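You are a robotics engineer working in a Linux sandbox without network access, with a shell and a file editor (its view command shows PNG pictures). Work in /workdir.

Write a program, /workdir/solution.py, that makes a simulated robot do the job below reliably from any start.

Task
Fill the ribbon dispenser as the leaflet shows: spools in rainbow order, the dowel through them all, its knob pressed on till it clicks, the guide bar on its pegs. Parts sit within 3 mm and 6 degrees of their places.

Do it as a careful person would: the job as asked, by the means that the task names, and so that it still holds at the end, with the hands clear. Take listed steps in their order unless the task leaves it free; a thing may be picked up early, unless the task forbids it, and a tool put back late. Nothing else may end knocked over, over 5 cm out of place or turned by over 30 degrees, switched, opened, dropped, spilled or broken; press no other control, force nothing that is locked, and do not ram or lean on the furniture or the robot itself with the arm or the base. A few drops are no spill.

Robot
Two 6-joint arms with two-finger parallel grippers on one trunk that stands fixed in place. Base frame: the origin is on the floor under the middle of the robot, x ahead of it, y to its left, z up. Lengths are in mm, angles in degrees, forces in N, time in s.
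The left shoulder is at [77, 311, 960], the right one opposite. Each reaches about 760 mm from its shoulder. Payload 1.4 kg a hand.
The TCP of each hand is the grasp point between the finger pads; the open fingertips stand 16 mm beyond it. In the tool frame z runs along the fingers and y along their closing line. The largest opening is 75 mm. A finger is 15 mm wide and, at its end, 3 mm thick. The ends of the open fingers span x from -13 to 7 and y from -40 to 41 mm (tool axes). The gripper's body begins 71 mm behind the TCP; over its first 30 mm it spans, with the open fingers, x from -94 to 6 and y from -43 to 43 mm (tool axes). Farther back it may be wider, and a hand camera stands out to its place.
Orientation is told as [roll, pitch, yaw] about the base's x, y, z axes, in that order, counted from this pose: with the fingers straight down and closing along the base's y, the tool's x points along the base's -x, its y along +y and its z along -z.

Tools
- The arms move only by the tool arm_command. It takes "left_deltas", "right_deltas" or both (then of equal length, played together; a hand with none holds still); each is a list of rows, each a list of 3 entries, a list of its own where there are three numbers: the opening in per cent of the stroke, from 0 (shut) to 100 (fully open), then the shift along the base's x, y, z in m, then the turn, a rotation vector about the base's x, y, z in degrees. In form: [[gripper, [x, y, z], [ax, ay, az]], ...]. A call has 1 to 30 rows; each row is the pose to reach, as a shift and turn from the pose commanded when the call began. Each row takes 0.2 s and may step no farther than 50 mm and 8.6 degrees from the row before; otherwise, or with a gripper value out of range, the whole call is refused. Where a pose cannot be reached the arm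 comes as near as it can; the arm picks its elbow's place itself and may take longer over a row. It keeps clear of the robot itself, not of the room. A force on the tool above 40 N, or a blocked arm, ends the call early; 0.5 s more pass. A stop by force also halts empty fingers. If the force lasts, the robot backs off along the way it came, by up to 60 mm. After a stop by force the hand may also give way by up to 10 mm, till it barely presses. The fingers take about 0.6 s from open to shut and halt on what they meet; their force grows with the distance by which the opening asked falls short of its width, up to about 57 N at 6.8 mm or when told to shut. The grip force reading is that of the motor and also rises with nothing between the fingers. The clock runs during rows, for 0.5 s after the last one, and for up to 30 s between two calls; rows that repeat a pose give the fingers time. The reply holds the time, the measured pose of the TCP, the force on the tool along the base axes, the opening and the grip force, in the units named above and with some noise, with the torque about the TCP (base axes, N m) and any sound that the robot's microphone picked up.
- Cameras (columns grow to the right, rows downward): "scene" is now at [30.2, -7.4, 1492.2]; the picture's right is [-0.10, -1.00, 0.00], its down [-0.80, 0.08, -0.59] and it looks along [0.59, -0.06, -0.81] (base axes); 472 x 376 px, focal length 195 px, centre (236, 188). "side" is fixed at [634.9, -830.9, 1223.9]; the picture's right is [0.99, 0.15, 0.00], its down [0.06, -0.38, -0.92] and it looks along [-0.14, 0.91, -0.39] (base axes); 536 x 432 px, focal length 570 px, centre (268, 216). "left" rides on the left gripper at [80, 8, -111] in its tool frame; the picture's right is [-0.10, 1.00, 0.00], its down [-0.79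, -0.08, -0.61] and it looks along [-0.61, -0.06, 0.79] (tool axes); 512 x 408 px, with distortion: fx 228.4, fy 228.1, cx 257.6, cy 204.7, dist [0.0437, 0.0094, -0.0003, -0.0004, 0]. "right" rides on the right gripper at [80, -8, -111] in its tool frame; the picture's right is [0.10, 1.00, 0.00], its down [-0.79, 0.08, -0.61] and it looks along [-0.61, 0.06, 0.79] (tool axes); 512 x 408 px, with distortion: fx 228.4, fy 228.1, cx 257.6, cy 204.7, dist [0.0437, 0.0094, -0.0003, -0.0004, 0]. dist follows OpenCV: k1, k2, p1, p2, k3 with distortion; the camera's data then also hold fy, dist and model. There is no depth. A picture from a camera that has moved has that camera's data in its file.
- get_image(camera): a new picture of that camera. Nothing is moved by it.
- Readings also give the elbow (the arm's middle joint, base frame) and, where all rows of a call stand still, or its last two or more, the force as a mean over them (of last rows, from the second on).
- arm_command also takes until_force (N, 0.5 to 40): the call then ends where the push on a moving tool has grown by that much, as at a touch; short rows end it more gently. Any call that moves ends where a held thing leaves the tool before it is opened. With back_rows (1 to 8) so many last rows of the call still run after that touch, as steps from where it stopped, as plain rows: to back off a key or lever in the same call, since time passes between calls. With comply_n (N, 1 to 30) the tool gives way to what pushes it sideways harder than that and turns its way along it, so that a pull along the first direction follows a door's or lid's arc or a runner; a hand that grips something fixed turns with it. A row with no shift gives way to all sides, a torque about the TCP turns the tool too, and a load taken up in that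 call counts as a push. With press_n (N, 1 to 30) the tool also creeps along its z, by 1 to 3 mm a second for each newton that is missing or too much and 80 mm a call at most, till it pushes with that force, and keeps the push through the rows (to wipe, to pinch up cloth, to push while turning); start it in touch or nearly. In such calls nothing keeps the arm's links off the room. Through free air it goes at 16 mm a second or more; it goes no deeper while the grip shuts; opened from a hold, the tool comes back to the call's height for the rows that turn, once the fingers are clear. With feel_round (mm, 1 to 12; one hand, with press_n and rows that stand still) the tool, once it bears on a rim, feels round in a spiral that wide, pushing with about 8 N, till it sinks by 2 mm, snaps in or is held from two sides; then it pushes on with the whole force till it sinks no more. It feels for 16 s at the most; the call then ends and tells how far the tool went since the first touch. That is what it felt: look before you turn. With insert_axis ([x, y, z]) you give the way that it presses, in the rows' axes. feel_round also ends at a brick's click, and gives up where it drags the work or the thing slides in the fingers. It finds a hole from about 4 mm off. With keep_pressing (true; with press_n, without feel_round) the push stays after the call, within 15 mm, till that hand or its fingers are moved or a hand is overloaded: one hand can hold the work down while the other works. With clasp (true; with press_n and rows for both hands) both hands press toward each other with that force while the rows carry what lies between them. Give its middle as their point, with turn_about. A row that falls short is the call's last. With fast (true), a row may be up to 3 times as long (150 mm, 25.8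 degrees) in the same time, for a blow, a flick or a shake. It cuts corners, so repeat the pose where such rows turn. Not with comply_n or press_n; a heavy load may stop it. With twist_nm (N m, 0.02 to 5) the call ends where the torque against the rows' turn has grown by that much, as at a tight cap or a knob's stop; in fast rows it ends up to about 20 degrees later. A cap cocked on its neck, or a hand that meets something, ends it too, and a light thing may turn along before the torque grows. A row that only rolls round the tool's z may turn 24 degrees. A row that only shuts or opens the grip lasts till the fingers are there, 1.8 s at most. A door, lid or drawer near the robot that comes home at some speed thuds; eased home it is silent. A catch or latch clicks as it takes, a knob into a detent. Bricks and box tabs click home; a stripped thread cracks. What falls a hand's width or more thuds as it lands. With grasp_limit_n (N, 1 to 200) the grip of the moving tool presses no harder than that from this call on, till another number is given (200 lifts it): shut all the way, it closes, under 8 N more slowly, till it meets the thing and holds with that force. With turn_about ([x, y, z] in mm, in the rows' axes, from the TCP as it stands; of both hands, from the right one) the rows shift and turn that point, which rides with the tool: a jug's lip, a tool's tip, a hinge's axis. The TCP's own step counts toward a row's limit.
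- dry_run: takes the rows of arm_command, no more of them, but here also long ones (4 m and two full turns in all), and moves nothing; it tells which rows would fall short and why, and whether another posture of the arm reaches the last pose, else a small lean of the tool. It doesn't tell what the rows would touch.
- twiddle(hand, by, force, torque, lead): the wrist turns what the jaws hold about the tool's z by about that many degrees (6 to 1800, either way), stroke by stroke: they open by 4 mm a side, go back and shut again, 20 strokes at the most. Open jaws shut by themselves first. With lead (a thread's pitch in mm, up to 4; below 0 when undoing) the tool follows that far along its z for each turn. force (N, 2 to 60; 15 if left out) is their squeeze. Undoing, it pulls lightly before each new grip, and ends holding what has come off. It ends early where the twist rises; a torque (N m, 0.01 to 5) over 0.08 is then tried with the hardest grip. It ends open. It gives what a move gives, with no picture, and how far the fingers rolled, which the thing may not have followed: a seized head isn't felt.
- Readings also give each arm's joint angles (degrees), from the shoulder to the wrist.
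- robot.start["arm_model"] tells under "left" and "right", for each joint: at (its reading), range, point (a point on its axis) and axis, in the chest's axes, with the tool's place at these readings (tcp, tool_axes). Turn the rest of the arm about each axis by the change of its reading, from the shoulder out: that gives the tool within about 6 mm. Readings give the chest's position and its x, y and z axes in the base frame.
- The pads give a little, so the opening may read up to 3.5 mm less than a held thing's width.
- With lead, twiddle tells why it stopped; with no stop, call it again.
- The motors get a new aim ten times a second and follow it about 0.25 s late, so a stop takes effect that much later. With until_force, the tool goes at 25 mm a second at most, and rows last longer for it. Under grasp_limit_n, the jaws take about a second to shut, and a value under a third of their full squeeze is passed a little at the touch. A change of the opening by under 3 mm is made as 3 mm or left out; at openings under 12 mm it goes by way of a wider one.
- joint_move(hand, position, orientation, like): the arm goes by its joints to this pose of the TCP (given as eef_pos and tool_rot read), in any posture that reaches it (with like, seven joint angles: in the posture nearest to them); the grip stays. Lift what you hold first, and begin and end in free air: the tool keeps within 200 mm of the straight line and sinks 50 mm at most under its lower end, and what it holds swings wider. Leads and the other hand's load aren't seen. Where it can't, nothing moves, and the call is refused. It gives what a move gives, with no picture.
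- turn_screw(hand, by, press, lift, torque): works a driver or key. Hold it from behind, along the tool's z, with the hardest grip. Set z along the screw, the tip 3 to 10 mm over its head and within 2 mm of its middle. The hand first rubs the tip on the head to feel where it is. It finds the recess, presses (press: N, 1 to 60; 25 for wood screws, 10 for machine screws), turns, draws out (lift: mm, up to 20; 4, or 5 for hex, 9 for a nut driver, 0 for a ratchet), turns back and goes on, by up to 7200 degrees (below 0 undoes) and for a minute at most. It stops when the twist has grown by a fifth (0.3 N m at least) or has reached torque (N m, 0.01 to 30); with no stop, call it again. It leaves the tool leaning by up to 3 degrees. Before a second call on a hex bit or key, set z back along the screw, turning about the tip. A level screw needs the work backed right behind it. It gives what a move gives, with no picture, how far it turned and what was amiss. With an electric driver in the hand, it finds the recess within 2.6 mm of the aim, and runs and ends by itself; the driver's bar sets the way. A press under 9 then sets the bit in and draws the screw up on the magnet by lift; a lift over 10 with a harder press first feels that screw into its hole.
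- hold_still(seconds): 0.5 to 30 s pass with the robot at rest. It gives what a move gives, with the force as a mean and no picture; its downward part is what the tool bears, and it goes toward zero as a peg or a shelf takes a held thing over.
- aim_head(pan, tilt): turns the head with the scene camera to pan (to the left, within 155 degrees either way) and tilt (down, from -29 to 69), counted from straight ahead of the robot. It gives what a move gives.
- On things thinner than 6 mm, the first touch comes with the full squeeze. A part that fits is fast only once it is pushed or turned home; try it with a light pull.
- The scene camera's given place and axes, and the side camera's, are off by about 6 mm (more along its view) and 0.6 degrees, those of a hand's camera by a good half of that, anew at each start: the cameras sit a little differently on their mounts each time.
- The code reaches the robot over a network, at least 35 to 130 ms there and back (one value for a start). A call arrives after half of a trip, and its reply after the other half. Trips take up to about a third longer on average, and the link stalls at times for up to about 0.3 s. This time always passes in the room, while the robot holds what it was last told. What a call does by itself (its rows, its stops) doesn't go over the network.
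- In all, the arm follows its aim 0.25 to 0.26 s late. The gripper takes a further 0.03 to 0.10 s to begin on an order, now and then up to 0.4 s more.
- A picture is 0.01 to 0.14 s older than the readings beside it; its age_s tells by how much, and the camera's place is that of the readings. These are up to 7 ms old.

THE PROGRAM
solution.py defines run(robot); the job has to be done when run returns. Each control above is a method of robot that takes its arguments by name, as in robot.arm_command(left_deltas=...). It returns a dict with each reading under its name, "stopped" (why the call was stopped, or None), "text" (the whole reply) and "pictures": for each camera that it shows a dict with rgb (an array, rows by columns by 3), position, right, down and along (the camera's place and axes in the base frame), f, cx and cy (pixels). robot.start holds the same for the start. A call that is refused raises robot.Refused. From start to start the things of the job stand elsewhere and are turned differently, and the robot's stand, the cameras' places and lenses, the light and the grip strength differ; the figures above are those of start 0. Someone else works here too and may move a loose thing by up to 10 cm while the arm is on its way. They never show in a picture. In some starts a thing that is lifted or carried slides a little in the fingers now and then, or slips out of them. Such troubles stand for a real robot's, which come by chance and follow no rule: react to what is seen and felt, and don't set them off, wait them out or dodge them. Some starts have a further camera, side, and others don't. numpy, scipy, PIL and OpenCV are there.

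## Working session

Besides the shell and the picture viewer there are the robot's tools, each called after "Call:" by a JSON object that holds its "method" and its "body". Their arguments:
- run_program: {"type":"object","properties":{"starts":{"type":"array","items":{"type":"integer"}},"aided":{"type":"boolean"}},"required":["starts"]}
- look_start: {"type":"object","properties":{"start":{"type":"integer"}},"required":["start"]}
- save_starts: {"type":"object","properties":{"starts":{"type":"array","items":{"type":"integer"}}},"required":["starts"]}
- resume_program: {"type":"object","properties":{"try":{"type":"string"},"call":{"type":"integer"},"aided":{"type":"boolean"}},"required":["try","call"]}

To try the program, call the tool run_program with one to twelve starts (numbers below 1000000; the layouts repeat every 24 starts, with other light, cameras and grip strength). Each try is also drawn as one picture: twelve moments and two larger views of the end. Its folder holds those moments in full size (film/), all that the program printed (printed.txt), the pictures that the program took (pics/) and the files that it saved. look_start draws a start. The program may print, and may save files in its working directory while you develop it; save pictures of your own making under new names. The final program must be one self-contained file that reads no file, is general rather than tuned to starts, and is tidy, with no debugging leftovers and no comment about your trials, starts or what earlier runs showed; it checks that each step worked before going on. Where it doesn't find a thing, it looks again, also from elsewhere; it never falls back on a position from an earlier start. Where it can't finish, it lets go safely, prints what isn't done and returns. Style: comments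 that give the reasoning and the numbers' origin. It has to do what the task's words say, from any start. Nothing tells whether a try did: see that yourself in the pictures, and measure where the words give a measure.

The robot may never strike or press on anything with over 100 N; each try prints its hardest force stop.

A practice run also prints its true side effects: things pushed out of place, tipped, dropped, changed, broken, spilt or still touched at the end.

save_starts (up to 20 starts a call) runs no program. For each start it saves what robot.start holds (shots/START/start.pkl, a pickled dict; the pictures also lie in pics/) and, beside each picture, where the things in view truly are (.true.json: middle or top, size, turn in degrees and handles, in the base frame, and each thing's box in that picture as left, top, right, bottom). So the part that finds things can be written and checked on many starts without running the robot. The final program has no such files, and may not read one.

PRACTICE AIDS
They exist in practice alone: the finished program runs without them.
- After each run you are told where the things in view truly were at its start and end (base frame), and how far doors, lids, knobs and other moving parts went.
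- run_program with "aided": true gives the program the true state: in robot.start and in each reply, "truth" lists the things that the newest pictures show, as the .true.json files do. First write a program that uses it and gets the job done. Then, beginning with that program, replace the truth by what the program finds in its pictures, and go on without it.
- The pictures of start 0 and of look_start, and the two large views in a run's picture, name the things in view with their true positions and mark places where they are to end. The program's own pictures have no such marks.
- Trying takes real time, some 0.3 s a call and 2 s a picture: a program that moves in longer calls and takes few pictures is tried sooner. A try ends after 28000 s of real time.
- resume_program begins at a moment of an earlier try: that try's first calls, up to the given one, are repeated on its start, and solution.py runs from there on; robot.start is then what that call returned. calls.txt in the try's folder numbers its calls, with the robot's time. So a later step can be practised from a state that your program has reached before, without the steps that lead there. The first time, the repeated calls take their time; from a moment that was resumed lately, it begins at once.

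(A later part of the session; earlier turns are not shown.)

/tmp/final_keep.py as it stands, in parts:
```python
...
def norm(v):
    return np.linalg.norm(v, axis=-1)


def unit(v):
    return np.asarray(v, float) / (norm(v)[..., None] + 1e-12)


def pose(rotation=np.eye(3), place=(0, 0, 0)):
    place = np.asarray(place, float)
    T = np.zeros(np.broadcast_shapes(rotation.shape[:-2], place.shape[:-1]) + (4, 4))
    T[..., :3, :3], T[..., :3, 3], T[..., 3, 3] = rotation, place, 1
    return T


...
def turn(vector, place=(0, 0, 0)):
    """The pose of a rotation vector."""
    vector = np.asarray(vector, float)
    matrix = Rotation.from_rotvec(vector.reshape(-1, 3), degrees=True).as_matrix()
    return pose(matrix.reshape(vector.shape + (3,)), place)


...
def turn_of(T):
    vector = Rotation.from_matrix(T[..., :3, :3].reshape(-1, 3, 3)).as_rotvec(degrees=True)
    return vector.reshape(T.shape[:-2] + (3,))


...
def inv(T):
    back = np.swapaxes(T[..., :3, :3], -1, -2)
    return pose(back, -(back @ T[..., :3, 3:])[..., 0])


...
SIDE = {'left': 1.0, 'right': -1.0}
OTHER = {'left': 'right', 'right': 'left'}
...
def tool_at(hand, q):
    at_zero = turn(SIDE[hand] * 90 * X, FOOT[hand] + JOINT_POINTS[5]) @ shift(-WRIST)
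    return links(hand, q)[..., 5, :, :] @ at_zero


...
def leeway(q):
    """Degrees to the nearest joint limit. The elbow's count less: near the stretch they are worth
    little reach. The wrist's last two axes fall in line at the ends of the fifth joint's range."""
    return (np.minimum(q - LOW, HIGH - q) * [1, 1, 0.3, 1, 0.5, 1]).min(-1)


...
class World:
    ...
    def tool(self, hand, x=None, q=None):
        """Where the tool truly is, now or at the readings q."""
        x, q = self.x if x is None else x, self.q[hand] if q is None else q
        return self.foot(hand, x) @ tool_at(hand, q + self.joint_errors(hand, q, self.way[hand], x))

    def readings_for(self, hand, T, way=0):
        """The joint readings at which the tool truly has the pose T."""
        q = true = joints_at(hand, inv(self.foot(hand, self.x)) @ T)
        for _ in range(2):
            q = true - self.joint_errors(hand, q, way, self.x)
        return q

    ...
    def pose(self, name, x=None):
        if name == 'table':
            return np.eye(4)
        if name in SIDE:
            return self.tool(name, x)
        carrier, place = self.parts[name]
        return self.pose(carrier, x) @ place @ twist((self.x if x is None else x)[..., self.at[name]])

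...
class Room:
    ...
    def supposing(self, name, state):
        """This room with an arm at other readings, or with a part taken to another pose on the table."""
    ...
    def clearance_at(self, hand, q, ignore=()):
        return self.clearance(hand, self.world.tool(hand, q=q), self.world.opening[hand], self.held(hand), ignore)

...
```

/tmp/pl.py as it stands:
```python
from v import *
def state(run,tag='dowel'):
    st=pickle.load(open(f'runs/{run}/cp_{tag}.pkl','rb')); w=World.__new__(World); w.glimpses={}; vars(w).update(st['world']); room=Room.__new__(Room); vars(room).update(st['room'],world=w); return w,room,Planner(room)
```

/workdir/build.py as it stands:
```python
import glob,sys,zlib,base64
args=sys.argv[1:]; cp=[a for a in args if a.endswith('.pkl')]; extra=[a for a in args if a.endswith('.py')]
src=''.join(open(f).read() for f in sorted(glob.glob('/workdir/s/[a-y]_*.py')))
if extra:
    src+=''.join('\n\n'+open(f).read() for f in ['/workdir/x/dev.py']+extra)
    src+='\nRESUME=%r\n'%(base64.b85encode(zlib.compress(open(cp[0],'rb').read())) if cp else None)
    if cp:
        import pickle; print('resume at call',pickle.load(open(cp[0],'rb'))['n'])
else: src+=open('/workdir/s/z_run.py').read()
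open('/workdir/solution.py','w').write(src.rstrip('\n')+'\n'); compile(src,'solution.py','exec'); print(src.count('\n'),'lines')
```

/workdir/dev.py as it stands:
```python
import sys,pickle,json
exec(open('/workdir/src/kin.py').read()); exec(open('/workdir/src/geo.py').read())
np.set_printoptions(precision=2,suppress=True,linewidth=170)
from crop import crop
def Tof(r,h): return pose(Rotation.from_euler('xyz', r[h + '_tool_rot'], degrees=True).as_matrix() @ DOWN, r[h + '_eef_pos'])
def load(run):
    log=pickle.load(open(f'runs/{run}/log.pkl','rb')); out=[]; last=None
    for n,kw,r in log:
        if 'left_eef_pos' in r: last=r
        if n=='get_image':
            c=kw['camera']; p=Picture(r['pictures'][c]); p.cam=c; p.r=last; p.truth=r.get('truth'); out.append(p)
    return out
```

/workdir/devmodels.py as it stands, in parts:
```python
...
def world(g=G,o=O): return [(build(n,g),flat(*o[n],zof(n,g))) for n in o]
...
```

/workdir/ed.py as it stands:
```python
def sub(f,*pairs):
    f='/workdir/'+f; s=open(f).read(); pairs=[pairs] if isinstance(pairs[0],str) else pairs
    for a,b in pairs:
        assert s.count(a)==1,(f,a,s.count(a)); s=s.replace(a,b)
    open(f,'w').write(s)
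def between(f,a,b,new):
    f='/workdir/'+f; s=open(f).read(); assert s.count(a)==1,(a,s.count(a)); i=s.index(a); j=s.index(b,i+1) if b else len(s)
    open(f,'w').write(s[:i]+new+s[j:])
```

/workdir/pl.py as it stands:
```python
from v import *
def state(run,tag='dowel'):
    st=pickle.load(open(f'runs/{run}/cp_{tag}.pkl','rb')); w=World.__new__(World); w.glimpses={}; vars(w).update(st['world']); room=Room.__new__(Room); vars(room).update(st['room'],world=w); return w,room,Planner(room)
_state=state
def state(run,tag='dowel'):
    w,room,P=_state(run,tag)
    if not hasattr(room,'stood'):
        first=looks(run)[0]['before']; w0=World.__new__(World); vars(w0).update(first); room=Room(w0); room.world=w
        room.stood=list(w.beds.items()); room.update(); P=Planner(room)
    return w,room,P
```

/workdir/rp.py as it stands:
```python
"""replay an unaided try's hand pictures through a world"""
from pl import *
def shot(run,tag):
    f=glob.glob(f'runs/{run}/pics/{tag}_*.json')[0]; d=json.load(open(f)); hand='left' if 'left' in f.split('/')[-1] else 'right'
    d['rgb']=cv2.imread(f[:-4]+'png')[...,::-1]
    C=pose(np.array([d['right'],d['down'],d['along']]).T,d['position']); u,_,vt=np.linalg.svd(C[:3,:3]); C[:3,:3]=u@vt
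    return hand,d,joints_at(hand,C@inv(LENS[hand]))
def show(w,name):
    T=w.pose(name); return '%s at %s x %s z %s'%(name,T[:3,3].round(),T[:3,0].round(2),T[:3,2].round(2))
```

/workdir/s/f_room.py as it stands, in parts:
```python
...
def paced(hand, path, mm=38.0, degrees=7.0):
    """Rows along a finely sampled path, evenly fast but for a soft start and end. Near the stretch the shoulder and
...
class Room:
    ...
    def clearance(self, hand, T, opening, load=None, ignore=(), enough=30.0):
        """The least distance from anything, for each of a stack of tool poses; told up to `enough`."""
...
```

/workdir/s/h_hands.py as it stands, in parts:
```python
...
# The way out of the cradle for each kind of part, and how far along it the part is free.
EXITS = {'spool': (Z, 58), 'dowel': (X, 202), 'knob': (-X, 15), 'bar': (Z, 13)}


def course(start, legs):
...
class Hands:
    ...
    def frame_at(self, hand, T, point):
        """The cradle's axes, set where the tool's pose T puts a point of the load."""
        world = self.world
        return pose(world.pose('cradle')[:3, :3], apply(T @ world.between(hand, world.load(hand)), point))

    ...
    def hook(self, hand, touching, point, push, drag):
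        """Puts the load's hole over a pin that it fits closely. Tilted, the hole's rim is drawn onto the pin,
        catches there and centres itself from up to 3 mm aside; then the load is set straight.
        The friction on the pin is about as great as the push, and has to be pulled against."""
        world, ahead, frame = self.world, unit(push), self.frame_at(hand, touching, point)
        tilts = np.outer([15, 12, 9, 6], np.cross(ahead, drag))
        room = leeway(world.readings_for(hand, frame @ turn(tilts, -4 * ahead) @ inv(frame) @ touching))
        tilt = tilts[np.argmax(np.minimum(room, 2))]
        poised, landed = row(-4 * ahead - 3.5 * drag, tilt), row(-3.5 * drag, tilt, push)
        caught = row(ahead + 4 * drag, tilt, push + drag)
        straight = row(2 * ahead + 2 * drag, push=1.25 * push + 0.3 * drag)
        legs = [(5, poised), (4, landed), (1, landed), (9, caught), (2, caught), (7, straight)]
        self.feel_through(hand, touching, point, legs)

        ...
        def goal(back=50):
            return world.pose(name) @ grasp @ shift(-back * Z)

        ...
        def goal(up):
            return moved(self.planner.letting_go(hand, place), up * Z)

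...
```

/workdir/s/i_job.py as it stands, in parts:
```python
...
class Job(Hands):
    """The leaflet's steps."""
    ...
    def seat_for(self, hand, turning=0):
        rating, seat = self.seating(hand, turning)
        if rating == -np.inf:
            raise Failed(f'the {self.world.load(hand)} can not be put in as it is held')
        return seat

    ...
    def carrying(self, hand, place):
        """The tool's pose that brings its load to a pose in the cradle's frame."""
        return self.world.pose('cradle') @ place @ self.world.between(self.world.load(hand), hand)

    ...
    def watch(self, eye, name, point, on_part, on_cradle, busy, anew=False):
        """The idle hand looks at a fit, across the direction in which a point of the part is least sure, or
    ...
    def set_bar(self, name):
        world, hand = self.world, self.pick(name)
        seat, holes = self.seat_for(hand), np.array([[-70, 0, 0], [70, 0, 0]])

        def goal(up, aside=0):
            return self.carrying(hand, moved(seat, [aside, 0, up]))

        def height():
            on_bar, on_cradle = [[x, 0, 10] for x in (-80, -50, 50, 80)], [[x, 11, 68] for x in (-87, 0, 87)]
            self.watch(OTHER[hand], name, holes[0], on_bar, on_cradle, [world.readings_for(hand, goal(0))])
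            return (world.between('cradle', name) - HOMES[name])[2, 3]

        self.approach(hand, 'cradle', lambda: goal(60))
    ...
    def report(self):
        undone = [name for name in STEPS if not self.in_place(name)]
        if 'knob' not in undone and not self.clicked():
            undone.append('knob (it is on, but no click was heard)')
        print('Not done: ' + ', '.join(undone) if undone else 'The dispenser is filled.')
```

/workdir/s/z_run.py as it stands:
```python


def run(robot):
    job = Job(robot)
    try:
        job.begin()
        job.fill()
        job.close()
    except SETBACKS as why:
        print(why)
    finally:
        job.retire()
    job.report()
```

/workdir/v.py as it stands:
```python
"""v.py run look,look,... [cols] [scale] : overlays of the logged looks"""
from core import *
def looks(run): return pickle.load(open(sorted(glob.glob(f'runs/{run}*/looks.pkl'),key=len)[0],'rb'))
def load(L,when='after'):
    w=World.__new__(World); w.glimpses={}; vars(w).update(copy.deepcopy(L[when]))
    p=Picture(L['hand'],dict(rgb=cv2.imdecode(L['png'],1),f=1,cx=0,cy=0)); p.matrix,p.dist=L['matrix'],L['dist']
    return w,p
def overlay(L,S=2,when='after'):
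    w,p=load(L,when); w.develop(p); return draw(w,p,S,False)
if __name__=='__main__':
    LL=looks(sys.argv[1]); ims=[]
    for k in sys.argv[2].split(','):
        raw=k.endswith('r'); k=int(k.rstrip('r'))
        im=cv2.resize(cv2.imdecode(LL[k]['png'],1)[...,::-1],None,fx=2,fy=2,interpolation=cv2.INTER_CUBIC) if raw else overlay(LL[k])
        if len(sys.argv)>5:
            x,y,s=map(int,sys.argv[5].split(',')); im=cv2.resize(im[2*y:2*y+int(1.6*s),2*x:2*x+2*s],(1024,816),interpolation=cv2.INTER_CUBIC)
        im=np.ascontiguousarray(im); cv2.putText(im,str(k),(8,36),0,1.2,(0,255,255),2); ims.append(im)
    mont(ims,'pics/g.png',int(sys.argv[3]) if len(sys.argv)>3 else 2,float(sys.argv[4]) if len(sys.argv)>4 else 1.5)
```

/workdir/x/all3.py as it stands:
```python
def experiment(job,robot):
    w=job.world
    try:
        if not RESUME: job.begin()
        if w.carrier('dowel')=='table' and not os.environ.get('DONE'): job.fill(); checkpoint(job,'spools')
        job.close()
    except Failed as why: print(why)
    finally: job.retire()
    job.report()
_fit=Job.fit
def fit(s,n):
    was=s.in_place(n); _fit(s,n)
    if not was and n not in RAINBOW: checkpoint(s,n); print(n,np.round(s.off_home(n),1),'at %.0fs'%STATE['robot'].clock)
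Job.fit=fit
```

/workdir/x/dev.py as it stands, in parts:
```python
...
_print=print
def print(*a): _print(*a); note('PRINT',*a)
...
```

```bash
cd /workdir && export OMP_NUM_THREADS=1 && cat > /tmp/q.py <<'E'
from rp import *
for run,lo in (('032_start170',330),('032_start173',280),('032_start176',225)):
    print(run)
    for f in sorted(glob.glob(f'runs/{run}/pics/*.json')):
        tag=f.split('/')[-1][:3]
        if int(tag)<lo or 'scene' in f or 'side' in f: continue
        hand,d,q=shot(run,tag); T=tool_at(hand,q)
        print(tag,hand,q.round(1),T[:3,3].round(),'lee %.1f'%leeway(q),d.get('clock',''))
E
python3 - < /tmp/q.py; cat runs/032_start170/pics/390_left.json
```

```text
032_start170
332 left [ -3.6  12.9 125.4  33.4  83.1 -42.3] [348. 327. 829.] lee 14.9 
334 left [ -3.4  19.7 129.2  22.9  82.9 -42.8] [348. 326. 785.] lee 13.7 
337 right [ 74.7  26.7  96.4   5.7 100.7 -91.3] [278. 217. 969.] lee 22.3 
339 left [ -3.2  20.3 129.   22.7  83.1 -42.6] [348. 326. 783.] lee 13.8 
344 left [ -3.3  12.8 125.4  32.8  83.2 -41.8] [351. 326. 830.] lee 14.9 
346 left [ -3.5  20.2 128.9  23.5  83.  -42.6] [347. 327. 783.] lee 13.8 
347 right [ 74.8  26.7  96.3   5.7 100.7 -91.3] [278. 217. 970.] lee 22.3 
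349 left [ -3.6  20.2 128.9  22.9  83.1 -42.8] [349. 328. 783.] lee 13.8 
356 left [  5.1  14.  140.9   7.3  96.3 -36.7] [343. 319. 784.] lee 10.2 
359 left [-53.1  36.1  95.8  43.1  99.3  72. ] [315. 616. 810.] lee 22.1 
364 left [-52.1  35.2  96.2  43.3  99.   73. ] [321. 610. 813.] lee 22.3 
368 left [ -46.3   34.2   97.6   47.1   85.  -101.1] [318. 612. 816.] lee 16.9 
370 left [ -45.5   37.3   99.9   41.9   84.8 -100.3] [322. 606. 788.] lee 17.7 
376 left [ -4.4  13.4 125.1  36.9  85.8 -43.5] [334. 339. 829.] lee 15.0 
378 left [ -4.2  20.2 128.5  26.5  85.8 -43.4] [336. 338. 786.] lee 13.9 
380 right [52.1 36.4 65.2 33.  66.6 45.3] [ 328.  200. 1010.] lee 13.0 
382 left [ -4.   20.2 128.7  26.1  86.2 -43.3] [336. 338. 785.] lee 13.9 
385 left [ -4.2  21.8 129.6  23.4  86.  -43.5] [336. 339. 775.] lee 13.6 
386 right [52.2 36.4 65.1 33.  66.5 45.3] [ 328.  200. 1010.] lee 12.9 
390 left [ -5.1  14.6 127.2  33.6  86.2 -43.9] [330. 344. 816.] lee 14.3 
032_start173
284 left [ 22.5  51.   65.3  63.   89.9 -46.7] [482. 159. 830.] lee 13.0 
286 left [ 22.4  54.5  69.2  56.4  89.5 -46.8] [480. 160. 787.] lee 14.2 
288 right [ 50.7  12.7  99.5  26.4 107.   78.1] [372.  69. 990.] lee 22.6 
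290 left [ 22.4  54.9  68.7  56.1  89.3 -46.8] [482. 158. 785.] lee 14.0 
298 left [ 22.7  51.2  64.9  63.6  89.6 -46.8] [481. 158. 831.] lee 12.9 
300 left [ 22.5  55.   68.5  56.6  89.4 -46.9] [481. 158. 785.] lee 13.9 
301 right [ 50.8  12.8  99.4  26.4 107.1  78.2] [372.  70. 990.] lee 22.7 
303 left [ 22.4  55.1  68.5  56.4  89.3 -46.9] [482. 158. 785.] lee 13.9 
309 left [ 27.   43.7  89.8  36.1  99.7 -43.1] [471. 155. 791.] lee 20.4 
311 left [ 31.3  39.4  92.3  48.5  89.6 -53.8] [406. 130. 806.] lee 21.1 
317 left [ 28.3  36.2  95.7  45.9  85.  -56.3] [408. 137. 810.] lee 22.1 
319 left [ 31.3  37.7  92.8  48.4  89.5 -54. ] [407. 129. 814.] lee 21.2 
321 left [ 31.4  40.9  94.9  43.4  89.6 -53.8] [406. 129. 785.] lee 21.9 
326 left [ 22.8  50.8  65.4  62.7  89.8 -46.2] [482. 156. 831.] lee 13.0 
328 left [ 22.5  54.8  68.6  56.6  89.4 -46.5] [481. 158. 787.] lee 14.0 
332 right [ 22.8  45.6  49.5  63.9  48.6 -83.9] [524. -22. 969.] lee 8.3 
334 left [ 22.8  55.4  67.6  56.5  89.5 -46.6] [484. 155. 786.] lee 13.7 
338 left [ 23.   56.4  68.6  54.8  89.6 -46.4] [482. 155. 774.] lee 14.0 
339 right [ 22.8  45.6  49.5  63.9  48.6 -83.9] [523. -21. 968.] lee 8.3 
343 left [ 22.5  53.3  64.4  62.4  89.1 -46.6] [483. 156. 817.] lee 12.7 
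032_start176
226 right [ 24.7  57.   56.3  50.9  96.7 109.1] [569. -42. 831.] lee 8.9 
228 left [ -2.4   8.  129.5  23.6  84.5  94.5] [408. 255. 860.] lee 13.6 
232 left [ 41.7  17.2 138.5   8.7 130.7  66.8] [334. 160. 791.] lee 11.0 
234 left [ 38.1  22.9 137.8   0.5 129.6  62.1] [354. 166. 771.] lee 11.2 
240 left [-6.7 61.2 71.2 36.2 42.2 85.2] [574. 206. 816.] lee 14.8 
243 left [-4.4 62.5 73.8 30.8 46.3 87.9] [572. 193. 786.] lee 15.5 
245 right [ 34.7  33.2 106.8 -17.1  92.6  83.8] [507.  54. 896.] lee 20.5 
247 right [12.1 48.6 86.1 16.2 64.2 97.7] [563. -78. 828.] lee 19.2 
249 right [13.8 53.7 82.3 14.3 64.8 99.2] [572. -61. 806.] lee 18.1 
252 right [ 15.   57.9  78.9  13.   65.4 100.4] [579. -48. 788.] lee 17.1 
253 left [-4.4 62.6 73.7 30.8 46.3 87.9] [572. 192. 786.] lee 15.5 
255 left [-3.3 62.7 73.8 29.8 46.4 89.3] [573. 183. 785.] lee 15.5 
259 left [-2.2 62.1 75.1 27.2 45.9 91.5] [574. 172. 788.] lee 15.9 
260 right [ 15.4  58.4  77.8  13.2  65.4 100.4] [581. -44. 789.] lee 16.7 
264 right [ 15.5  58.5  77.6  13.5  65.3 100.4] [580. -43. 788.] lee 16.7 
267 right [12.9 50.4 84.  16.3 64.2 98. ] [568. -70. 824.] lee 18.6 
274 left [ 25.4  37.8  93.   36.8  80.3 -31. ] [438. 114. 810.] lee 21.3 
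276 left [ 26.2  42.2  92.1  33.2  80.4 -30.5] [443. 105. 783.] lee 21.0 
282 left [ 22.1  61.1  45.2  67.2  74.5 -62.8] [531. 101. 831.] lee 7.0 
284 left [ 22.3  62.8  51.9  58.6  74.4 -62.2] [530. 100. 787.] lee 9.0 
288 right [  21.4   26.6   93.4   33.4   63.4 -107. ] [512. -83. 915.] lee 11.0 
290 left [ 22.4  62.8  52.2  58.3  74.5 -62.3] [530.  99. 786.] lee 9.1 
293 left [ 22.4  63.8  52.5  57.1  74.6 -62.3] [530.  99. 776.] lee 9.1 
294 right [  21.4   26.6   93.4   33.2   63.4 -107. ] [512. -83. 915.] lee 11.0 
298 left [ 20.9  58.9  53.2  62.   74.5 -64.4] [527. 116. 814.] lee 9.4 
{"position": [263.5, 406.6, 918.6], "right": [0.7014, 0.7125, 0.0184], "down": [0.5074, -0.5173, 0.6892], "along": [0.5005, -0.4741, -0.7243], "f": 228.4, "cx": 257.6, "cy": 204.7, "fy": 228.1, "dist": [0.0437, 0.0094, -0.0003, -0.0004, 0], "model": "radial", "age_s": 0.034}
```

```bash
cd /workdir && export OMP_NUM_THREADS=1 && sed -n 1,135p s/f_room.py; cat pl.py | head -40; grep -h "REPLY" runs/02[6-8]_*/log.txt runs/030*/log.txt | cut -c1-260 | sed 's/^ *[0-9]* *[0-9]*s *//' | sort | uniq -c | sort -rn | head
```

```text
# ----------------------------------------------------------------------------------------- room

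ARM_RADIUS = 45.0
# The robot keeps clear of itself by a coarser model. It refuses rows that bring the arms' middle lines within
# 130 mm, such a line within some 75 of a finger and 114 of a camera, or the grippers within some 35.
ARM_BERTH = 65.0
ELBOW = np.array([0, 0, 0, 10, 30, 0, 0, 0, 0])  # at the elbow's housing it wants so much more
MARGINS = {'platform': 5, 'left': 35, 'right': 35}
# An idle hand waits in front of its own shoulder, well above the table.
PARKED = {hand: joints_at(hand, moved(FINGERS_DOWN, [230, 335 * side, 1020])) for hand, side in SIDE.items()}


def arm_balls(hand, q):
    """Balls along the upper arm and along the forearm, which starts 60 mm beside the elbow."""
    moves, levels = links(hand, q), [(1, 20, (80, 145, 210, 264)), (2, -40, (285, 360, 435, 509)), (3, -40, [583])]
    return np.stack([apply(moves[..., link, :, :], FOOT[hand] + [x, 0, z])
                     for link, x, heights in levels for z in heights], -2)


def platform_gap(hand, q, opening):
    """The robot refuses rows that bring a gripper within some 6 mm of the platform, going by the readings."""
    balls = gripper_balls(opening)
    return (PLATFORM.distance(apply(tool_at(hand, q), balls[:, :3]), 90) - balls[:, 3]).min(-1) - 6


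def paced(hand, path, mm=38.0, degrees=7.0):
    """Rows along a finely sampled path, evenly fast but for a soft start and end. Near the stretch the shoulder and
    elbow turn far for a short way, and from 4 degrees a row they set the arm swinging by a centimetre and more."""
    poses = tool_at(hand, path)
    steps = np.max([norm(np.diff(poses[:, :3, 3], axis=0)) / mm, norm(turn_of(inv(poses[:-1]) @ poses[1:])) / degrees,
                    np.abs(np.diff(path[:, 1:3], axis=0)).max(1) / max(mm / 6, 2.4)], 0)
    along = np.r_[0, np.cumsum(steps + 1e-9)]
    count = int(np.ceil(along[-1] + 2)) if along[-1] > 1 else 1
    pace = np.minimum(np.minimum(np.arange(count) + 1, count - np.arange(count)), 3)
    return np.transpose([np.interp(along[-1] * np.cumsum(pace) / pace.sum(), along, joint) for joint in path.T])


class Room:
    """What the hands may not touch, and ways around it."""

    def __init__(self, world):
        self.world = world
        # The room's walls, the leaflet and other people's things have no model. The arms keep to the convex
        # space around what is surely free: where the hands began, the robot's platform, the space in front
        # of it well above the table, and the space around the parts.
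        began = [apply(world.tool(hand), gripper_balls(STROKE)[:, :3]) for hand in SIDE]
        front = [(x, y, z) for x, z in ((-90, TABLE_Z), (480, TABLE_Z + 190)) for y in (-380, 380)]
        self.free = np.vstack([*began, front, PLATFORM.corners - 20 * Z])
        self.stood = []  # the parts' names and poses where a hand has taken them, which proves that they were there
        self.ground, self.walls = self.bounds()

    def bounds(self):
        """Points between which the table is known to be, and the planes around the free space. There is room
        around each part, and for the dowel and the knob to come at the cradle's ends. It widens upward,
        as the leaflet leans back; but a wall may stand 90 mm from a part."""
        world, ring = self.world, turns(Z, range(0, 360, 45))[:, :3, 0]
        standing = [(name, world.pose(name)) for name in SHAPES if world.knows(name) and world.carrier(name) == 'table']
        ground, free = np.zeros((0, 2)), self.free
        for name, T in self.stood + standing:
            box = list(itertools.product(*zip(SHAPES[name].corners.min(0), SHAPES[name].corners.max(0))))
            points = apply(T, box + [(340, 11, 37), (200, 50, 37), (-230, 50, 37)] * (name == 'cradle'))
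            ground = np.vstack([ground, points[:8, :2]])
            free = np.vstack([free, *(points[:, None] + np.vstack([50 * ring - 20 * Z, 80 * ring + 70 * Z]))])
        hull = ConvexHull(np.vstack([free, free * [1, 1, 0] + 2000 * Z]))
        return ground, np.unique(hull.equations.round(4), axis=0)

    def update(self):
        self.ground, self.walls = self.bounds()

    def admit(self, name):
        """A part is taken from the table; the space that it stood in stays free."""
        if self.world.carrier(name) == 'table':
            self.stood = [*self.stood, (name, self.world.pose(name))]

    def supposing(self, name, state):
        """This room with an arm at other readings, or with a part taken to another pose on the table."""
        room = copy.copy(self)
        room.world = self.world.fork()
        if name in SIDE:
            room.world.q[name] = state
        else:
            room.admit(name)
            room.world.put(name, 'table', state, spread(1, 1))
            room.update()
        return room

    def inland(self, points):
        """How far points lie within the known part of the table."""
        borders = ConvexHull(self.ground).equations
        return -(points[..., :2] @ borders[:, :2].T + borders[:, 2]).max(-1)

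    def spacing(self, name, T, ignore=()):
        """How far a part would be from the other things on the table, at each of a stack of poses."""
        points, own = apply(T, SHAPES[name].skin[::2]), (name, *SIDE, *ignore)
        return np.min([shape.distance(apply(inv(place), points), 80).min(-1)
                       for key, (shape, place) in self.world.scene().items()
                       if key not in own and self.world.carrier(key) not in own], 0)

    def balls(self, T, opening, load):
        """Centres and radii that cover a gripper and its load, given as (name, pose in the tool's frame)."""
        balls = gripper_balls(opening)
        if load:
            corners = apply(load[1], SHAPES[load[0]].skin)
            balls = np.vstack([balls, np.c_[corners, np.zeros(len(corners))]])
        return apply(T, balls[:, :3]), balls[:, 3]

    def held(self, hand):
        name = self.world.load(hand)
        return name and (name, self.world.between(hand, name))

    def clearance(self, hand, T, opening, load=None, ignore=(), enough=30.0):
        """The least distance from anything, for each of a stack of tool poses; told up to `enough`."""
        world, other = self.world, OTHER[hand]
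        centres, radii = self.balls(T, opening, load)
        outer = np.flatnonzero(radii + (np.arange(len(radii)) % 11 == 0))  # the big balls and a sample of the points
        arm = arm_balls(hand, joints_at(hand, T))
        gaps = [centres[..., 2] - radii - TABLE_Z]
        for middles, radius in ((centres[:, outer], radii[outer]), (arm[:, 3::2], ARM_RADIUS)):
            gaps.append(20 - radius - (middles @ self.walls[:, :3].T + self.walls[:, 3]).max(-1))
        low, high = (centres - radii[:, None]).min(1) - enough, (centres + radii[:, None]).max(1) + enough
        for name, (shape, place) in world.scene().items():
            corners = apply(place, shape.corners)
            margin = MARGINS.get(name, 0)
            near = ((low < corners.max(0) + margin) & (high > corners.min(0) - margin)).all(1)
            if near.any() and name not in (hand, *ignore) and world.carrier(name) not in (hand, *ignore):
                gaps.append(np.full((len(T), 1), enough))
                gap = shape.distance(apply(inv(place), centres[near]), enough + radii + margin) - radii
                gaps[-1][near, 0] = gap.min(1) - margin
        near = (PLATFORM.distance(centres[:, outer], 90) - radii[outer]).min(1) < 45
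        if near.any():
            gaps.append(np.full((len(T), 1), enough))
            gaps[-1][near, 0] = platform_gap(hand, world.readings_for(hand, T[near]), opening)
        # An arm that reaches across brings its elbow down to the platform, and one that folds its hand to its foot.
        gaps.append(PLATFORM.distance(arm, enough + ARM_BERTH) - ARM_BERTH)
        gaps.append(norm(centres[:, outer] - FOOT[hand]) - radii[outer] - ARM_RADIUS)
from v import *
def state(run,tag='dowel'):
    st=pickle.load(open(f'runs/{run}/cp_{tag}.pkl','rb')); w=World.__new__(World); w.glimpses={}; vars(w).update(st['world']); room=Room.__new__(Room); vars(room).update(st['room'],world=w); return w,room,Planner(room)
_state=state
def state(run,tag='dowel'):
    w,room,P=_state(run,tag)
    if not hasattr(room,'stood'):
        first=looks(run)[0]['before']; w0=World.__new__(World); vars(w0).update(first); room=Room(w0); room.world=w
        room.stood=list(w.beds.items()); room.update(); P=Planner(room)
    return w,room,P
     37 REPLY ['heard: snap']
      2 REPLY ['stopped in row 7 (left hand): the held thing left the tool; the commanded pose is now the measured one']
      2 REPLY ['right hand out of reach, approached as far as the arm can: row 1 (row 1: the arm would meet the other arm; short by 10.0 mm and 2.0 degrees)']
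      2 REPLY ['left hand out of reach, approached as far as the arm can: row 1 (row 1: the arm would meet the other arm; short by 14.0 mm and 1.0 degrees)']
      1 REPLY ['the left forearm leant on something, up to 31 N', 'stopped in row 27 (left hand): the arm was blocked (forearm on something outside); the commanded pose is now the measured one']
      1 REPLY ['the left forearm leant on something, up to 23 N', 'stopped in row 13 (left hand): the arm was blocked (forearm on something outside); the commanded pose is now the measured one']
      1 REPLY ['the left forearm leant on something, up to 13 N', 'stopped in row 11 (left hand): the arm was blocked (hand on something outside); the commanded pose is now the measured one']
      1 REPLY ['the left forearm leant on something, up to 11 N', 'stopped in row 10 (left hand): the arm was blocked (hand on something outside); the commanded pose is now the measured one']
      1 REPLY ['stopped in row 4 (left hand): the held thing left the tool; the commanded pose is now the measured one']
      1 REPLY ['stopped in row 1 (right hand): the arm was blocked (hand on something outside); the commanded pose is now the measured one']
```

```bash
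cd /workdir && python3 - <<'E'
import cv2,numpy as np
fs=['032_start170/pics/337_right.png','032_start170/pics/339_left.png','032_start173/pics/288_right.png','032_start173/pics/290_left.png']
ims=[cv2.imread('runs/'+f) for f in fs]
cv2.imwrite('pics/g.png',np.vstack([np.hstack(ims[:2]),np.hstack(ims[2:])]))
E
```

```text
(no output)
```

View /workdir/pics/g.png

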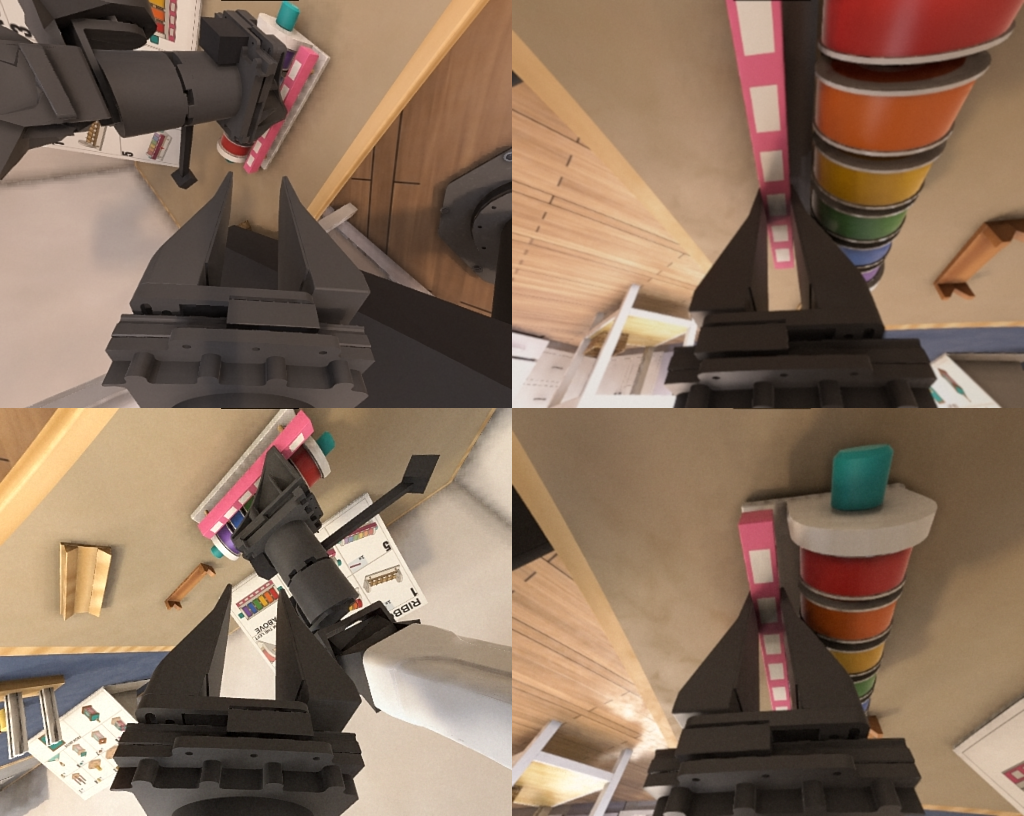

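```bash
cd /workdir && export OMP_NUM_THREADS=1 && sed -n 135,194p s/f_room.py; cat > /tmp/q.py <<'E'
from rp import *
for run,cp,l,r,yaw in (('032_start170','028_start146','339','337',-40),('032_start170','028_start146','382','380',-40),('032_start173','028_start149','290','288',-72),('032_start173','028_start149','334','332',-72),('032_start176','028_start152','290','288',-87)):
    w,room,P=state(cp,'knob'); w.x[:]=0
    _,_,ql=shot(run,l); _,_,qr=shot(run,r); w.q['left']=ql; w.q['right']=qr; w.opening['right']=30; w.opening['left']=15
    T=w.tool('left'); frame=turn(yaw*Z,T[:3,3]-15*Z)
    tilts=np.outer([0,3,6,9,12,15],np.cross(-Z,Y))
    Ts=frame@turn(tilts)@inv(frame)@T
    print(run,l,room.clearance('left',Ts,15,None,[n for n in w.parts],60).round(0))
E
python3 - < /tmp/q.py
```

```text
        gaps.append(norm(centres[:, outer] - FOOT[hand]) - radii[outer] - ARM_RADIUS)
        if other not in ignore:
            theirs, sizes = self.balls(world.tool(other), world.opening[other], None)
            gaps += [norm(arm - centre) - 1.5 * size - 75 - ELBOW
                     for i, (centre, size) in enumerate(zip(theirs, sizes)) if size or i % 11 == 0]
            for centre, more in zip(arm_balls(other, world.q[other]), ELBOW):
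                gaps.append(norm(centres[:, outer] - centre) - 1.5 * radii[outer] - 75 - more)
                gaps.append(norm(arm - centre) - 2 * ARM_BERTH - ELBOW - more)
        return np.minimum(np.min([gap.min(-1) for gap in gaps], 0), enough)

    def clearance_at(self, hand, q, ignore=()):
        return self.clearance(hand, self.world.tool(hand, q=q), self.world.opening[hand], self.held(hand), ignore)

    def route(self, hand, goal):
        """A path to the readings `goal`: straight in the joints, or by way of higher places, or of such that
        a random search finds."""
        world, start = self.world, self.world.q[hand]
        ends = self.clearance_at(hand, np.array([start, goal]))

        def raised(q, by):
            T = world.tool(hand, q=q)
            inward = unit(FOOT[hand] - T[:3, 3]) * [by / 3, by / 3, 0]
            return np.clip(world.readings_for(hand, moved(T, by * Z + inward)), LOW, HIGH)

        def rated(first, last, via=None):
            stops = np.array([start, first, (first + last) / 2 if via is None else via, last, goal])
            path = np.vstack([np.linspace(a, b, int(np.abs(b - a).max() / 2) + 2) for a, b in zip(stops, stops[1:])])
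            # A path needs 20 mm of room, but near its ends no more than they have.
            places = tool_at(hand, path)[:, :3, 3]
            need = np.minimum(20, np.min([ends[i] - 2 + 0.3 * norm(places - places[i]) for i in (0, -1)], 0))
            lack = np.maximum(need - self.clearance_at(hand, path), 0)
            return lack.max() + 0.05 * lack.sum(), lack.max(), stops, path

        best = rated(start, goal)
        lifts = [(30, 30), (70, 0), (0, 70), (70, 70), (140, 140), (30, 30), (100, 100)]
        for i in range(150):
            if best[1] <= i / 25:
                break
            if i < len(lifts):
                trial = rated(raised(start, lifts[i][0]), raised(goal, lifts[i][1]), PARKED[hand] if i > 4 else None)
            else:
                change = world.random.normal(0, world.random.choice([4, 10, 25]), (3, 6))
                change *= world.random.random((3, 1)) < 0.6
                trial = rated(*np.clip(best[2][[1, 3, 2]] + change, LOW, HIGH))
            best = min(best, trial, key=lambda rating: rating[0])
        if best[1] > 12:
            raise Failed(f'the {hand} hand has no free way')
        return paced(hand, best[3])

    def views(self, hand, target, near, far):
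        """Postures in which the target stands in the part of the picture that the fingers leave clear."""
        world, count = self.world, 12000
        aside = world.random.uniform([-0.5, -0.35, 1], [-0.1, 0.35, 1], (count, 3))
        sight = LENS[hand][:3, 3] + unit(aside) * world.random.uniform(near, far, (count, 1))
        T = pose(Rotation.random(count, world.random).as_matrix(), target) @ shift(-sight)
        T = T[(T[:, 2, 2] < 0.1) & (leeway(joints_at(hand, T)) > 3)]
        q = world.readings_for(hand, T)
        return q[leeway(q) > 3][:500]


032_start170 339 [ 14.  10.   3.  -2.  -9. -15.]
032_start170 382 [ 27.  18.  10.   2.  -4. -10.]
032_start173 290 [ 20.  20.  15.   7.  -1. -11.]
032_start173 334 [30. 29. 29. 28. 28. 27.]
032_start176 290 [30. 30. 28. 26. 24. 21.]
```

```bash
cd /workdir && export OMP_NUM_THREADS=1 && cat > /tmp/q.py <<'E'
from v import *
A=[];B=[];C=[]
for f in glob.glob('runs/02[6-8]_*/log.pkl'):
    for k,fn,kw,r in pickle.load(open(f,'rb')):
        for h in SIDE:
            rows=kw.get(h+'_deltas')
            if rows:
                a=np.array([[0,0,0]]+[r[1] for r in rows])*1000; b=np.array([[0,0,0]]+[r[2] for r in rows]); R=turn(b)
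                A.append(norm(np.diff(a,axis=0)).max()); B.append(norm(np.diff(b,axis=0)).max()); C.append(norm(turn_of(inv(R[:-1])@R[1:])).max())
print(len(A)); print(np.sort(A)[-12:].round(1)); print(np.sort(B)[-12:].round(2)); print(np.sort(C)[-12:].round(2))
E
python3 - < /tmp/q.py
```

```text
7396
[42.3 42.4 42.4 42.5 42.7 43.2 43.3 43.6 43.7 43.8 44.2 46. ]
[7.74 7.75 7.77 7.85 7.86 7.95 8.01 8.08 8.23 8.37 8.4  8.73]
[7.6  7.64 7.66 7.68 7.74 7.75 7.77 7.84 7.94 8.05 8.11 8.33]
```

```bash
cd /workdir && export OMP_NUM_THREADS=1 && python3 - <<'E'
from ed import *
sub('s/f_room.py',"def paced(hand, path, mm=38.0, degrees=7.0):","def paced(hand, path, mm=38.0, degrees=6.2):")
sub('s/f_room.py','''elbow turn far for a short way, and from 4 degrees a row they set the arm swinging by a centimetre and more."""''',
'''elbow turn far for a short way, and from 4 degrees a row they set the arm swinging by a centimetre and more.
    Of a row's 50 mm and 8.6 degrees, a quarter is kept for taking up the joints' lag where they turn back."""''')
sub('s/i_job.py',"""        seat, holes = self.seat_for(hand), np.array([[-70, 0, 0], [70, 0, 0]])
""","""        seat, holes = self.seat_for(hand), np.array([[-70, 0, 0], [70, 0, 0]])
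        tilted = turn(TILTS[0] * X, seat[:3, 3] + 10 * Z) @ pose(seat[:3, :3])  # this swings the wrist out by 6 cm
""")
sub('s/i_job.py',"""            self.watch(OTHER[hand], name, holes[0], on_bar, on_cradle, [world.readings_for(hand, goal(0))])
""","""            busy = [world.readings_for(hand, self.carrying(hand, place)) for place in (seat, tilted)]
            self.watch(OTHER[hand], name, holes[0], on_bar, on_cradle, busy)
""")
sub('s/h_hands.py',"np.outer([15, 12, 9, 6], np.cross(ahead, drag))","np.outer(TILTS, np.cross(ahead, drag))")
sub('s/h_hands.py',"""'knob': (-X, 15), 'bar': (Z, 13)}
""","""'knob': (-X, 15), 'bar': (Z, 13)}
TILTS = [15, 12, 9, 6]  # for hooking a hole over a pin; the first that the arm can reach is taken
""")
E
cat > x/tilt.py <<'E'
exec(open('x/all3.py').read())
_hook=Job.hook
def hook(s,hand,touching,point,push,drag):
    w=s.world; frame=s.frame_at(hand,touching,point); ahead=unit(push)
    Ts=frame@turn(np.outer([0,9,15],np.cross(ahead,drag)),-4*ahead)@inv(frame)@touching
    _print(w.load(hand),'tilt clearance',s.room.clearance(hand,Ts,15,None,list(w.parts),60).round(0))
    _hook(s,hand,touching,point,push,drag)
Job.hook=hook
_vp=Job.viewpoint
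def vp(s,hand,groups,near,liking,busy=()):
    r=_vp(s,hand,groups,near,liking,busy)
    if s.world.load(OTHER[hand])=='bar' and len(busy): _print('  bar watch worth %.2f'%r[1])
    return r
Job.viewpoint=vp
E
cat core.py | head -12; awk 'length>120' s/*.py
(DONE=8 T=200 python3 fake.py "range(0,12)" x/tilt.py > /tmp/f2.txt 2>&1 & DONE=8 T=200 python3 fake.py "range(12,24)" x/tilt.py > /tmp/f5.txt 2>&1; wait) 2>&1; cat /tmp/f2.txt /tmp/f5.txt | grep -v "^The disp" | cut -c1-150 | head -150
```

```text
import sys,pickle,json,time,glob,os
for f in sorted(glob.glob('/workdir/s/[a-y]_*.py')): exec(compile(open(f).read(),f,'exec'))
np.set_printoptions(precision=2,suppress=True,linewidth=190)
from mont import mont
from crop import crop
def Tof(r,h): return pose(Rotation.from_euler('xyz', r[h + '_tool_rot'], degrees=True).as_matrix(), r[h + '_eef_pos'])@FINGERS_DOWN
def draw(w,p,S=2,blind=True):
    im=np.clip(p.rgb,0,255).astype(np.uint8)[...,::-1].copy()
    if blind:
        e=cv2.morphologyEx(p.blind,cv2.MORPH_GRADIENT,np.ones((2,2)))>0; im[e]=(255,0,255)
    im=cv2.resize(im,None,fx=S,fy=S,interpolation=cv2.INTER_CUBIC); cam=w.camera(p.hand); sc=w.scene()
    for n in filter(w.knows,w.parts):
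Traceback (most recent call last):
  File "/workdir/fake.py", line 68, in <module>
    robot=Fake(n); STATE.update(n=n,wall=999); STATE['robot']=robot; LOG.clear(); job=Job(robot); robot.job=job; w0,_=layout_world(n); w=job.world; t0
  File "/workdir/fake.py", line 8, in __init__
    s.start=pickle.load(open(f'shots/{n%100}/start.pkl','rb')); s.T={h:Tof(s.start,h) for h in SIDE}; s.op={h:75. for h in SIDE}; s.clock=0; s.n=0; s.
                                      ~^~~~
TypeError: unsupported operand type(s) for %: 'range' and 'int'
Traceback (most recent call last):
  File "/workdir/fake.py", line 68, in <module>
    robot=Fake(n); STATE.update(n=n,wall=999); STATE['robot']=robot; LOG.clear(); job=Job(robot); robot.job=job; w0,_=layout_world(n); w=job.world; t0
  File "/workdir/fake.py", line 8, in __init__
    s.start=pickle.load(open(f'shots/{n%100}/start.pkl','rb')); s.T={h:Tof(s.start,h) for h in SIDE}; s.op={h:75. for h in SIDE}; s.clock=0; s.n=0; s.
                                      ~^~~~
TypeError: unsupported operand type(s) for %: 'range' and 'int'
```

```bash
cd /workdir && export OMP_NUM_THREADS=1 && (DONE=8 T=200 python3 fake.py 0,1,2,3,4,5,6,7,8,9,10,11 x/tilt.py > /tmp/f2.txt 2>&1 & DONE=8 T=200 python3 fake.py 12,13,14,15,16,17,18,19,20,21,22,23 x/tilt.py > /tmp/f5.txt 2>&1; wait) 2>&1; cat /tmp/f2.txt /tmp/f5.txt | grep -v "^sim\|^bar \[" | sed 's/bar watch worth//; s/The dispenser is filled./OK/' | tr '\n' ' ' | sed 's/--- /\n/g' | cut -c1-220
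```

```text
layout 0    1.15 bar tilt clearance [18. 27. 26.]    1.28 Not done: knob (it is on, but no click was heard) 
layout 1    0.55 bar tilt clearance [28. 27. 26.]    0.85 Not done: knob (it is on, but no click was heard) 
layout 2    0.60 bar tilt clearance [28. 22.  9.]    1.04 Not done: knob (it is on, but no click was heard) 
layout 3    0.62 bar tilt clearance [28.  5. -8.]    1.10 Not done: knob (it is on, but no click was heard) 
layout 4    0.59 bar tilt clearance [28. 27. 26.]    1.02 Not done: knob (it is on, but no click was heard) 
layout 5    0.36 bar tilt clearance [28. 27. 26.]    0.88 Not done: knob (it is on, but no click was heard) 
layout 6    0.58 bar tilt clearance [28. 27. 11.]    1.03 Not done: knob (it is on, but no click was heard) 
layout 7    0.11 bar tilt clearance [28. 27. 25.]    0.54 Not done: knob (it is on, but no click was heard) 
layout 8    1.03 bar tilt clearance [27. 26. 25.]    1.29 Not done: knob (it is on, but no click was heard) 
layout 9    0.67 bar tilt clearance [28. 22. 10.]    0.74 Not done: knob (it is on, but no click was heard) 
layout 10    0.62 bar tilt clearance [27. 26. 25.]    0.91 Not done: knob (it is on, but no click was heard) 
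layout 11    0.52 bar tilt clearance [28. 27. 24.]    1.04 Not done: knob (it is on, but no click was heard) 
layout 12    0.59 bar tilt clearance [19. 19. 22.]    0.92 Not done: knob (it is on, but no click was heard) 
layout 13    0.67 bar tilt clearance [28. 26. 25.]    1.20 Not done: knob (it is on, but no click was heard) 
layout 14    0.62 bar tilt clearance [28. 23. 19.]    0.91 Not done: knob (it is on, but no click was heard) 
layout 15    0.61 bar tilt clearance [28. 27. 19.]    1.06 Not done: knob (it is on, but no click was heard) 
layout 16    0.58 bar tilt clearance [28. 26.  9.]    1.03 Not done: knob (it is on, but no click was heard) 
layout 17    0.34 bar tilt clearance [28. 27. 26.]    0.88 Not done: knob (it is on, but no click was heard) 
layout 18    0.50 bar tilt clearance [28. 16. 10.]    0.66 Not done: knob (it is on, but no click was heard) 
layout 19    0.55 bar tilt clearance [28. 27. 26.]    1.05 Not done: knob (it is on, but no click was heard) 
layout 20    0.51 bar tilt clearance [28. 27. 26.]    1.13 Not done: knob (it is on, but no click was heard) 
layout 21    0.60 bar tilt clearance [28. 27. 18.]    1.09 Not done: knob (it is on, but no click was heard) 
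layout 22    0.54 bar tilt clearance [23. 25. 26.]    1.16 Not done: knob (it is on, but no click was heard) 
layout 23    0.58 bar tilt clearance [28. 26. 14.]    0.68 Not done: knob (it is on, but no click was heard) 
```

```bash
cd /workdir && export OMP_NUM_THREADS=1 && cat > x/tilt2.py <<'E'
exec(open('x/all3.py').read())
_hook=Job.hook
def hook(s,hand,touching,point,push,drag):
    w=s.world; frame=s.frame_at(hand,touching,point); ahead=unit(push); o=OTHER[hand]
    Ts=frame@turn(np.outer([0,9,15],np.cross(ahead,drag)),-4*ahead)@inv(frame)@touching
    qs=w.readings_for(hand,Ts)
    _print(w.load(hand),'tilt clearance',s.room.clearance(hand,Ts,15,None,list(w.parts),60).round(0),'without other',s.room.clearance(hand,Ts,15,None,list(w.parts)+[o],60).round(0),'from eye',[s.room.supposing(hand,q).clearance_at(o,w.q[o][None]).round(0) for q in qs],leeway(qs).round(1), Ts[2,:3,3].round(), w.tool(o)[:3,3].round())
    _hook(s,hand,touching,point,push,drag)
Job.hook=hook
E
DONE=8 T=200 python3 fake.py 2,3,6,9,16,18 x/tilt2.py | grep "tilt\|layout"
```

```text
--- layout 2
bar tilt clearance [28. 22.  9.] without other [28. 27. 26.] from eye [array([30.]), array([30.]), array([30.])] [15.4 13.7 12.8] [344. 326. 784.] [278. 151. 930.]
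--- layout 3
bar tilt clearance [28.  5. -8.] without other [28. 27. 26.] from eye [array([30.]), array([30.]), array([21.])] [ 7.7 12.9 15.5] [498.  84. 784.] [354. -19. 900.]
--- layout 6
bar tilt clearance [28. 27. 11.] without other [28. 27. 26.] from eye [array([30.]), array([30.]), array([30.])] [20.6 19.  18.2] [405. 321. 784.] [361. 127. 921.]
--- layout 9
bar tilt clearance [28. 22. 10.] without other [28. 26. 25.] from eye [array([30.]), array([29.]), array([22.])] [ 9.3 13.4 15.6] [525.  83. 783.] [410. -52. 942.]
--- layout 16
bar tilt clearance [28. 26.  9.] without other [28. 27. 26.] from eye [array([30.]), array([30.]), array([30.])] [17.1 15.5 14.5] [359. 369. 784.] [323. 177. 923.]
--- layout 18
bar tilt clearance [28. 16. 10.] without other [28. 27. 26.] from eye [array([30.]), array([30.]), array([25.])] [20.6 22.7 21.1] [442. 406. 784.] [340. 279. 917.]
```

```bash
cd /workdir && export OMP_NUM_THREADS=1 && python3 - <<'E'
from ed import *
sub('s/i_job.py',"""        tilted = turn(TILTS[0] * X, seat[:3, 3] + 10 * Z) @ pose(seat[:3, :3])  # this swings the wrist out by 6 cm
""","""        # Tilting the bar swings the wrist toward the watching hand, which leaves room for that and 5 degrees more.
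        tilted = turn((TILTS[0] + 5) * X, seat[:3, 3] + 10 * Z) @ pose(seat[:3, :3])
""")
E
awk 'length>120' s/*.py
(DONE=8 T=200 python3 fake.py 0,1,2,3,4,5,6,7,8,9,10,11 x/tilt.py > /tmp/f2.txt 2>&1 & DONE=8 T=200 python3 fake.py 12,13,14,15,16,17,18,19,20,21,22,23 x/tilt.py > /tmp/f5.txt 2>&1; wait) 2>&1; cat /tmp/f2.txt /tmp/f5.txt | grep -v "^sim\|^bar \[\|^Not done: knob (it" | sed 's/bar watch worth//; s/The dispenser is filled./OK/' | tr '\n' ' ' | sed 's/--- /\n/g' | cut -c1-220
```

```text
layout 0    1.15 bar tilt clearance [18. 27. 26.]    1.28 
layout 1    0.61 bar tilt clearance [28. 27. 25.]    0.89 
layout 2    0.47 bar tilt clearance [28. 27. 26.]    0.88 
layout 3    0.57 bar tilt clearance [28. 26. 26.]    1.06 
layout 4    0.27 bar tilt clearance [28. 27. 22.]    0.69 
layout 5    0.60 bar tilt clearance [28. 20.  5.]    1.09 
layout 6    0.49 bar tilt clearance [28. 27. 26.]    0.99 
layout 7    0.10 bar tilt clearance [28. 27. 26.]    0.46 
layout 8    1.03 bar tilt clearance [27. 26. 25.]    1.29 
layout 9    0.64 bar tilt clearance [28. 26. 18.]    1.02 
layout 10    0.66 bar tilt clearance [11. 12.  7.]    0.71 
layout 11    0.55 bar tilt clearance [28. 20. 21.]    0.65 
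layout 12    0.59 bar tilt clearance [19. 19. 22.]    0.92 
layout 13    0.69 bar tilt clearance [28. 26. 25.]    1.13 
layout 14    0.36 bar tilt clearance [28. 27. 24.]    0.75 
layout 15    0.61 bar tilt clearance [28. 27. 19.]    1.06 
layout 16    0.55 bar tilt clearance [28. 27. 26.]    1.07 
layout 17    0.50 bar tilt clearance [28. 27. 26.]    0.99 
layout 18    0.49 bar tilt clearance [28. 22. 13.]    0.62 
layout 19    0.55 bar tilt clearance [28. 19. 22.]    0.63 
layout 20    0.54 bar tilt clearance [17. 17. 15.]    1.18 
layout 21    0.35 bar tilt clearance [16.  7. 15.]    0.81 
layout 22    0.54 bar tilt clearance [15. 21. 22.]    1.17 
layout 23    0.22 bar tilt clearance [28. 27. 26.]    0.66 
```

```bash
cd /workdir && python3 build.py && cp solution.py old/solution_033.py && rm -rf old/s_033 && cp -r s old/s_033 && diff old/solution_032.py solution.py
```

```text
2714 lines
1273c1273
< def paced(hand, path, mm=38.0, degrees=7.0):
---
> def paced(hand, path, mm=38.0, degrees=6.2):
1275c1275,1276
<     elbow turn far for a short way, and from 4 degrees a row they set the arm swinging by a centimetre and more."""
---
>     elbow turn far for a short way, and from 4 degrees a row they set the arm swinging by a centimetre and more.
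>     Of a row's 50 mm and 8.6 degrees, a quarter is kept for taking up the joints' lag where they turn back."""
1704a1706
> TILTS = [15, 12, 9, 6]  # for hooking a hole over a pin; the first that the arm can reach is taken
1850c1852
<         tilts = np.outer([15, 12, 9, 6], np.cross(ahead, drag))
---
>         tilts = np.outer(TILTS, np.cross(ahead, drag))
2572a2575,2576
>         # Tilting the bar swings the wrist toward the watching hand, which leaves room for that and 5 degrees more.
>         tilted = turn((TILTS[0] + 5) * X, seat[:3, 3] + 10 * Z) @ pose(seat[:3, :3])
2579c2583,2584
<             self.watch(OTHER[hand], name, holes[0], on_bar, on_cradle, [world.readings_for(hand, goal(0))])
---
>             busy = [world.readings_for(hand, self.carrying(hand, place)) for place in (seat, tilted)]
>             self.watch(OTHER[hand], name, holes[0], on_bar, on_cradle, busy)
```

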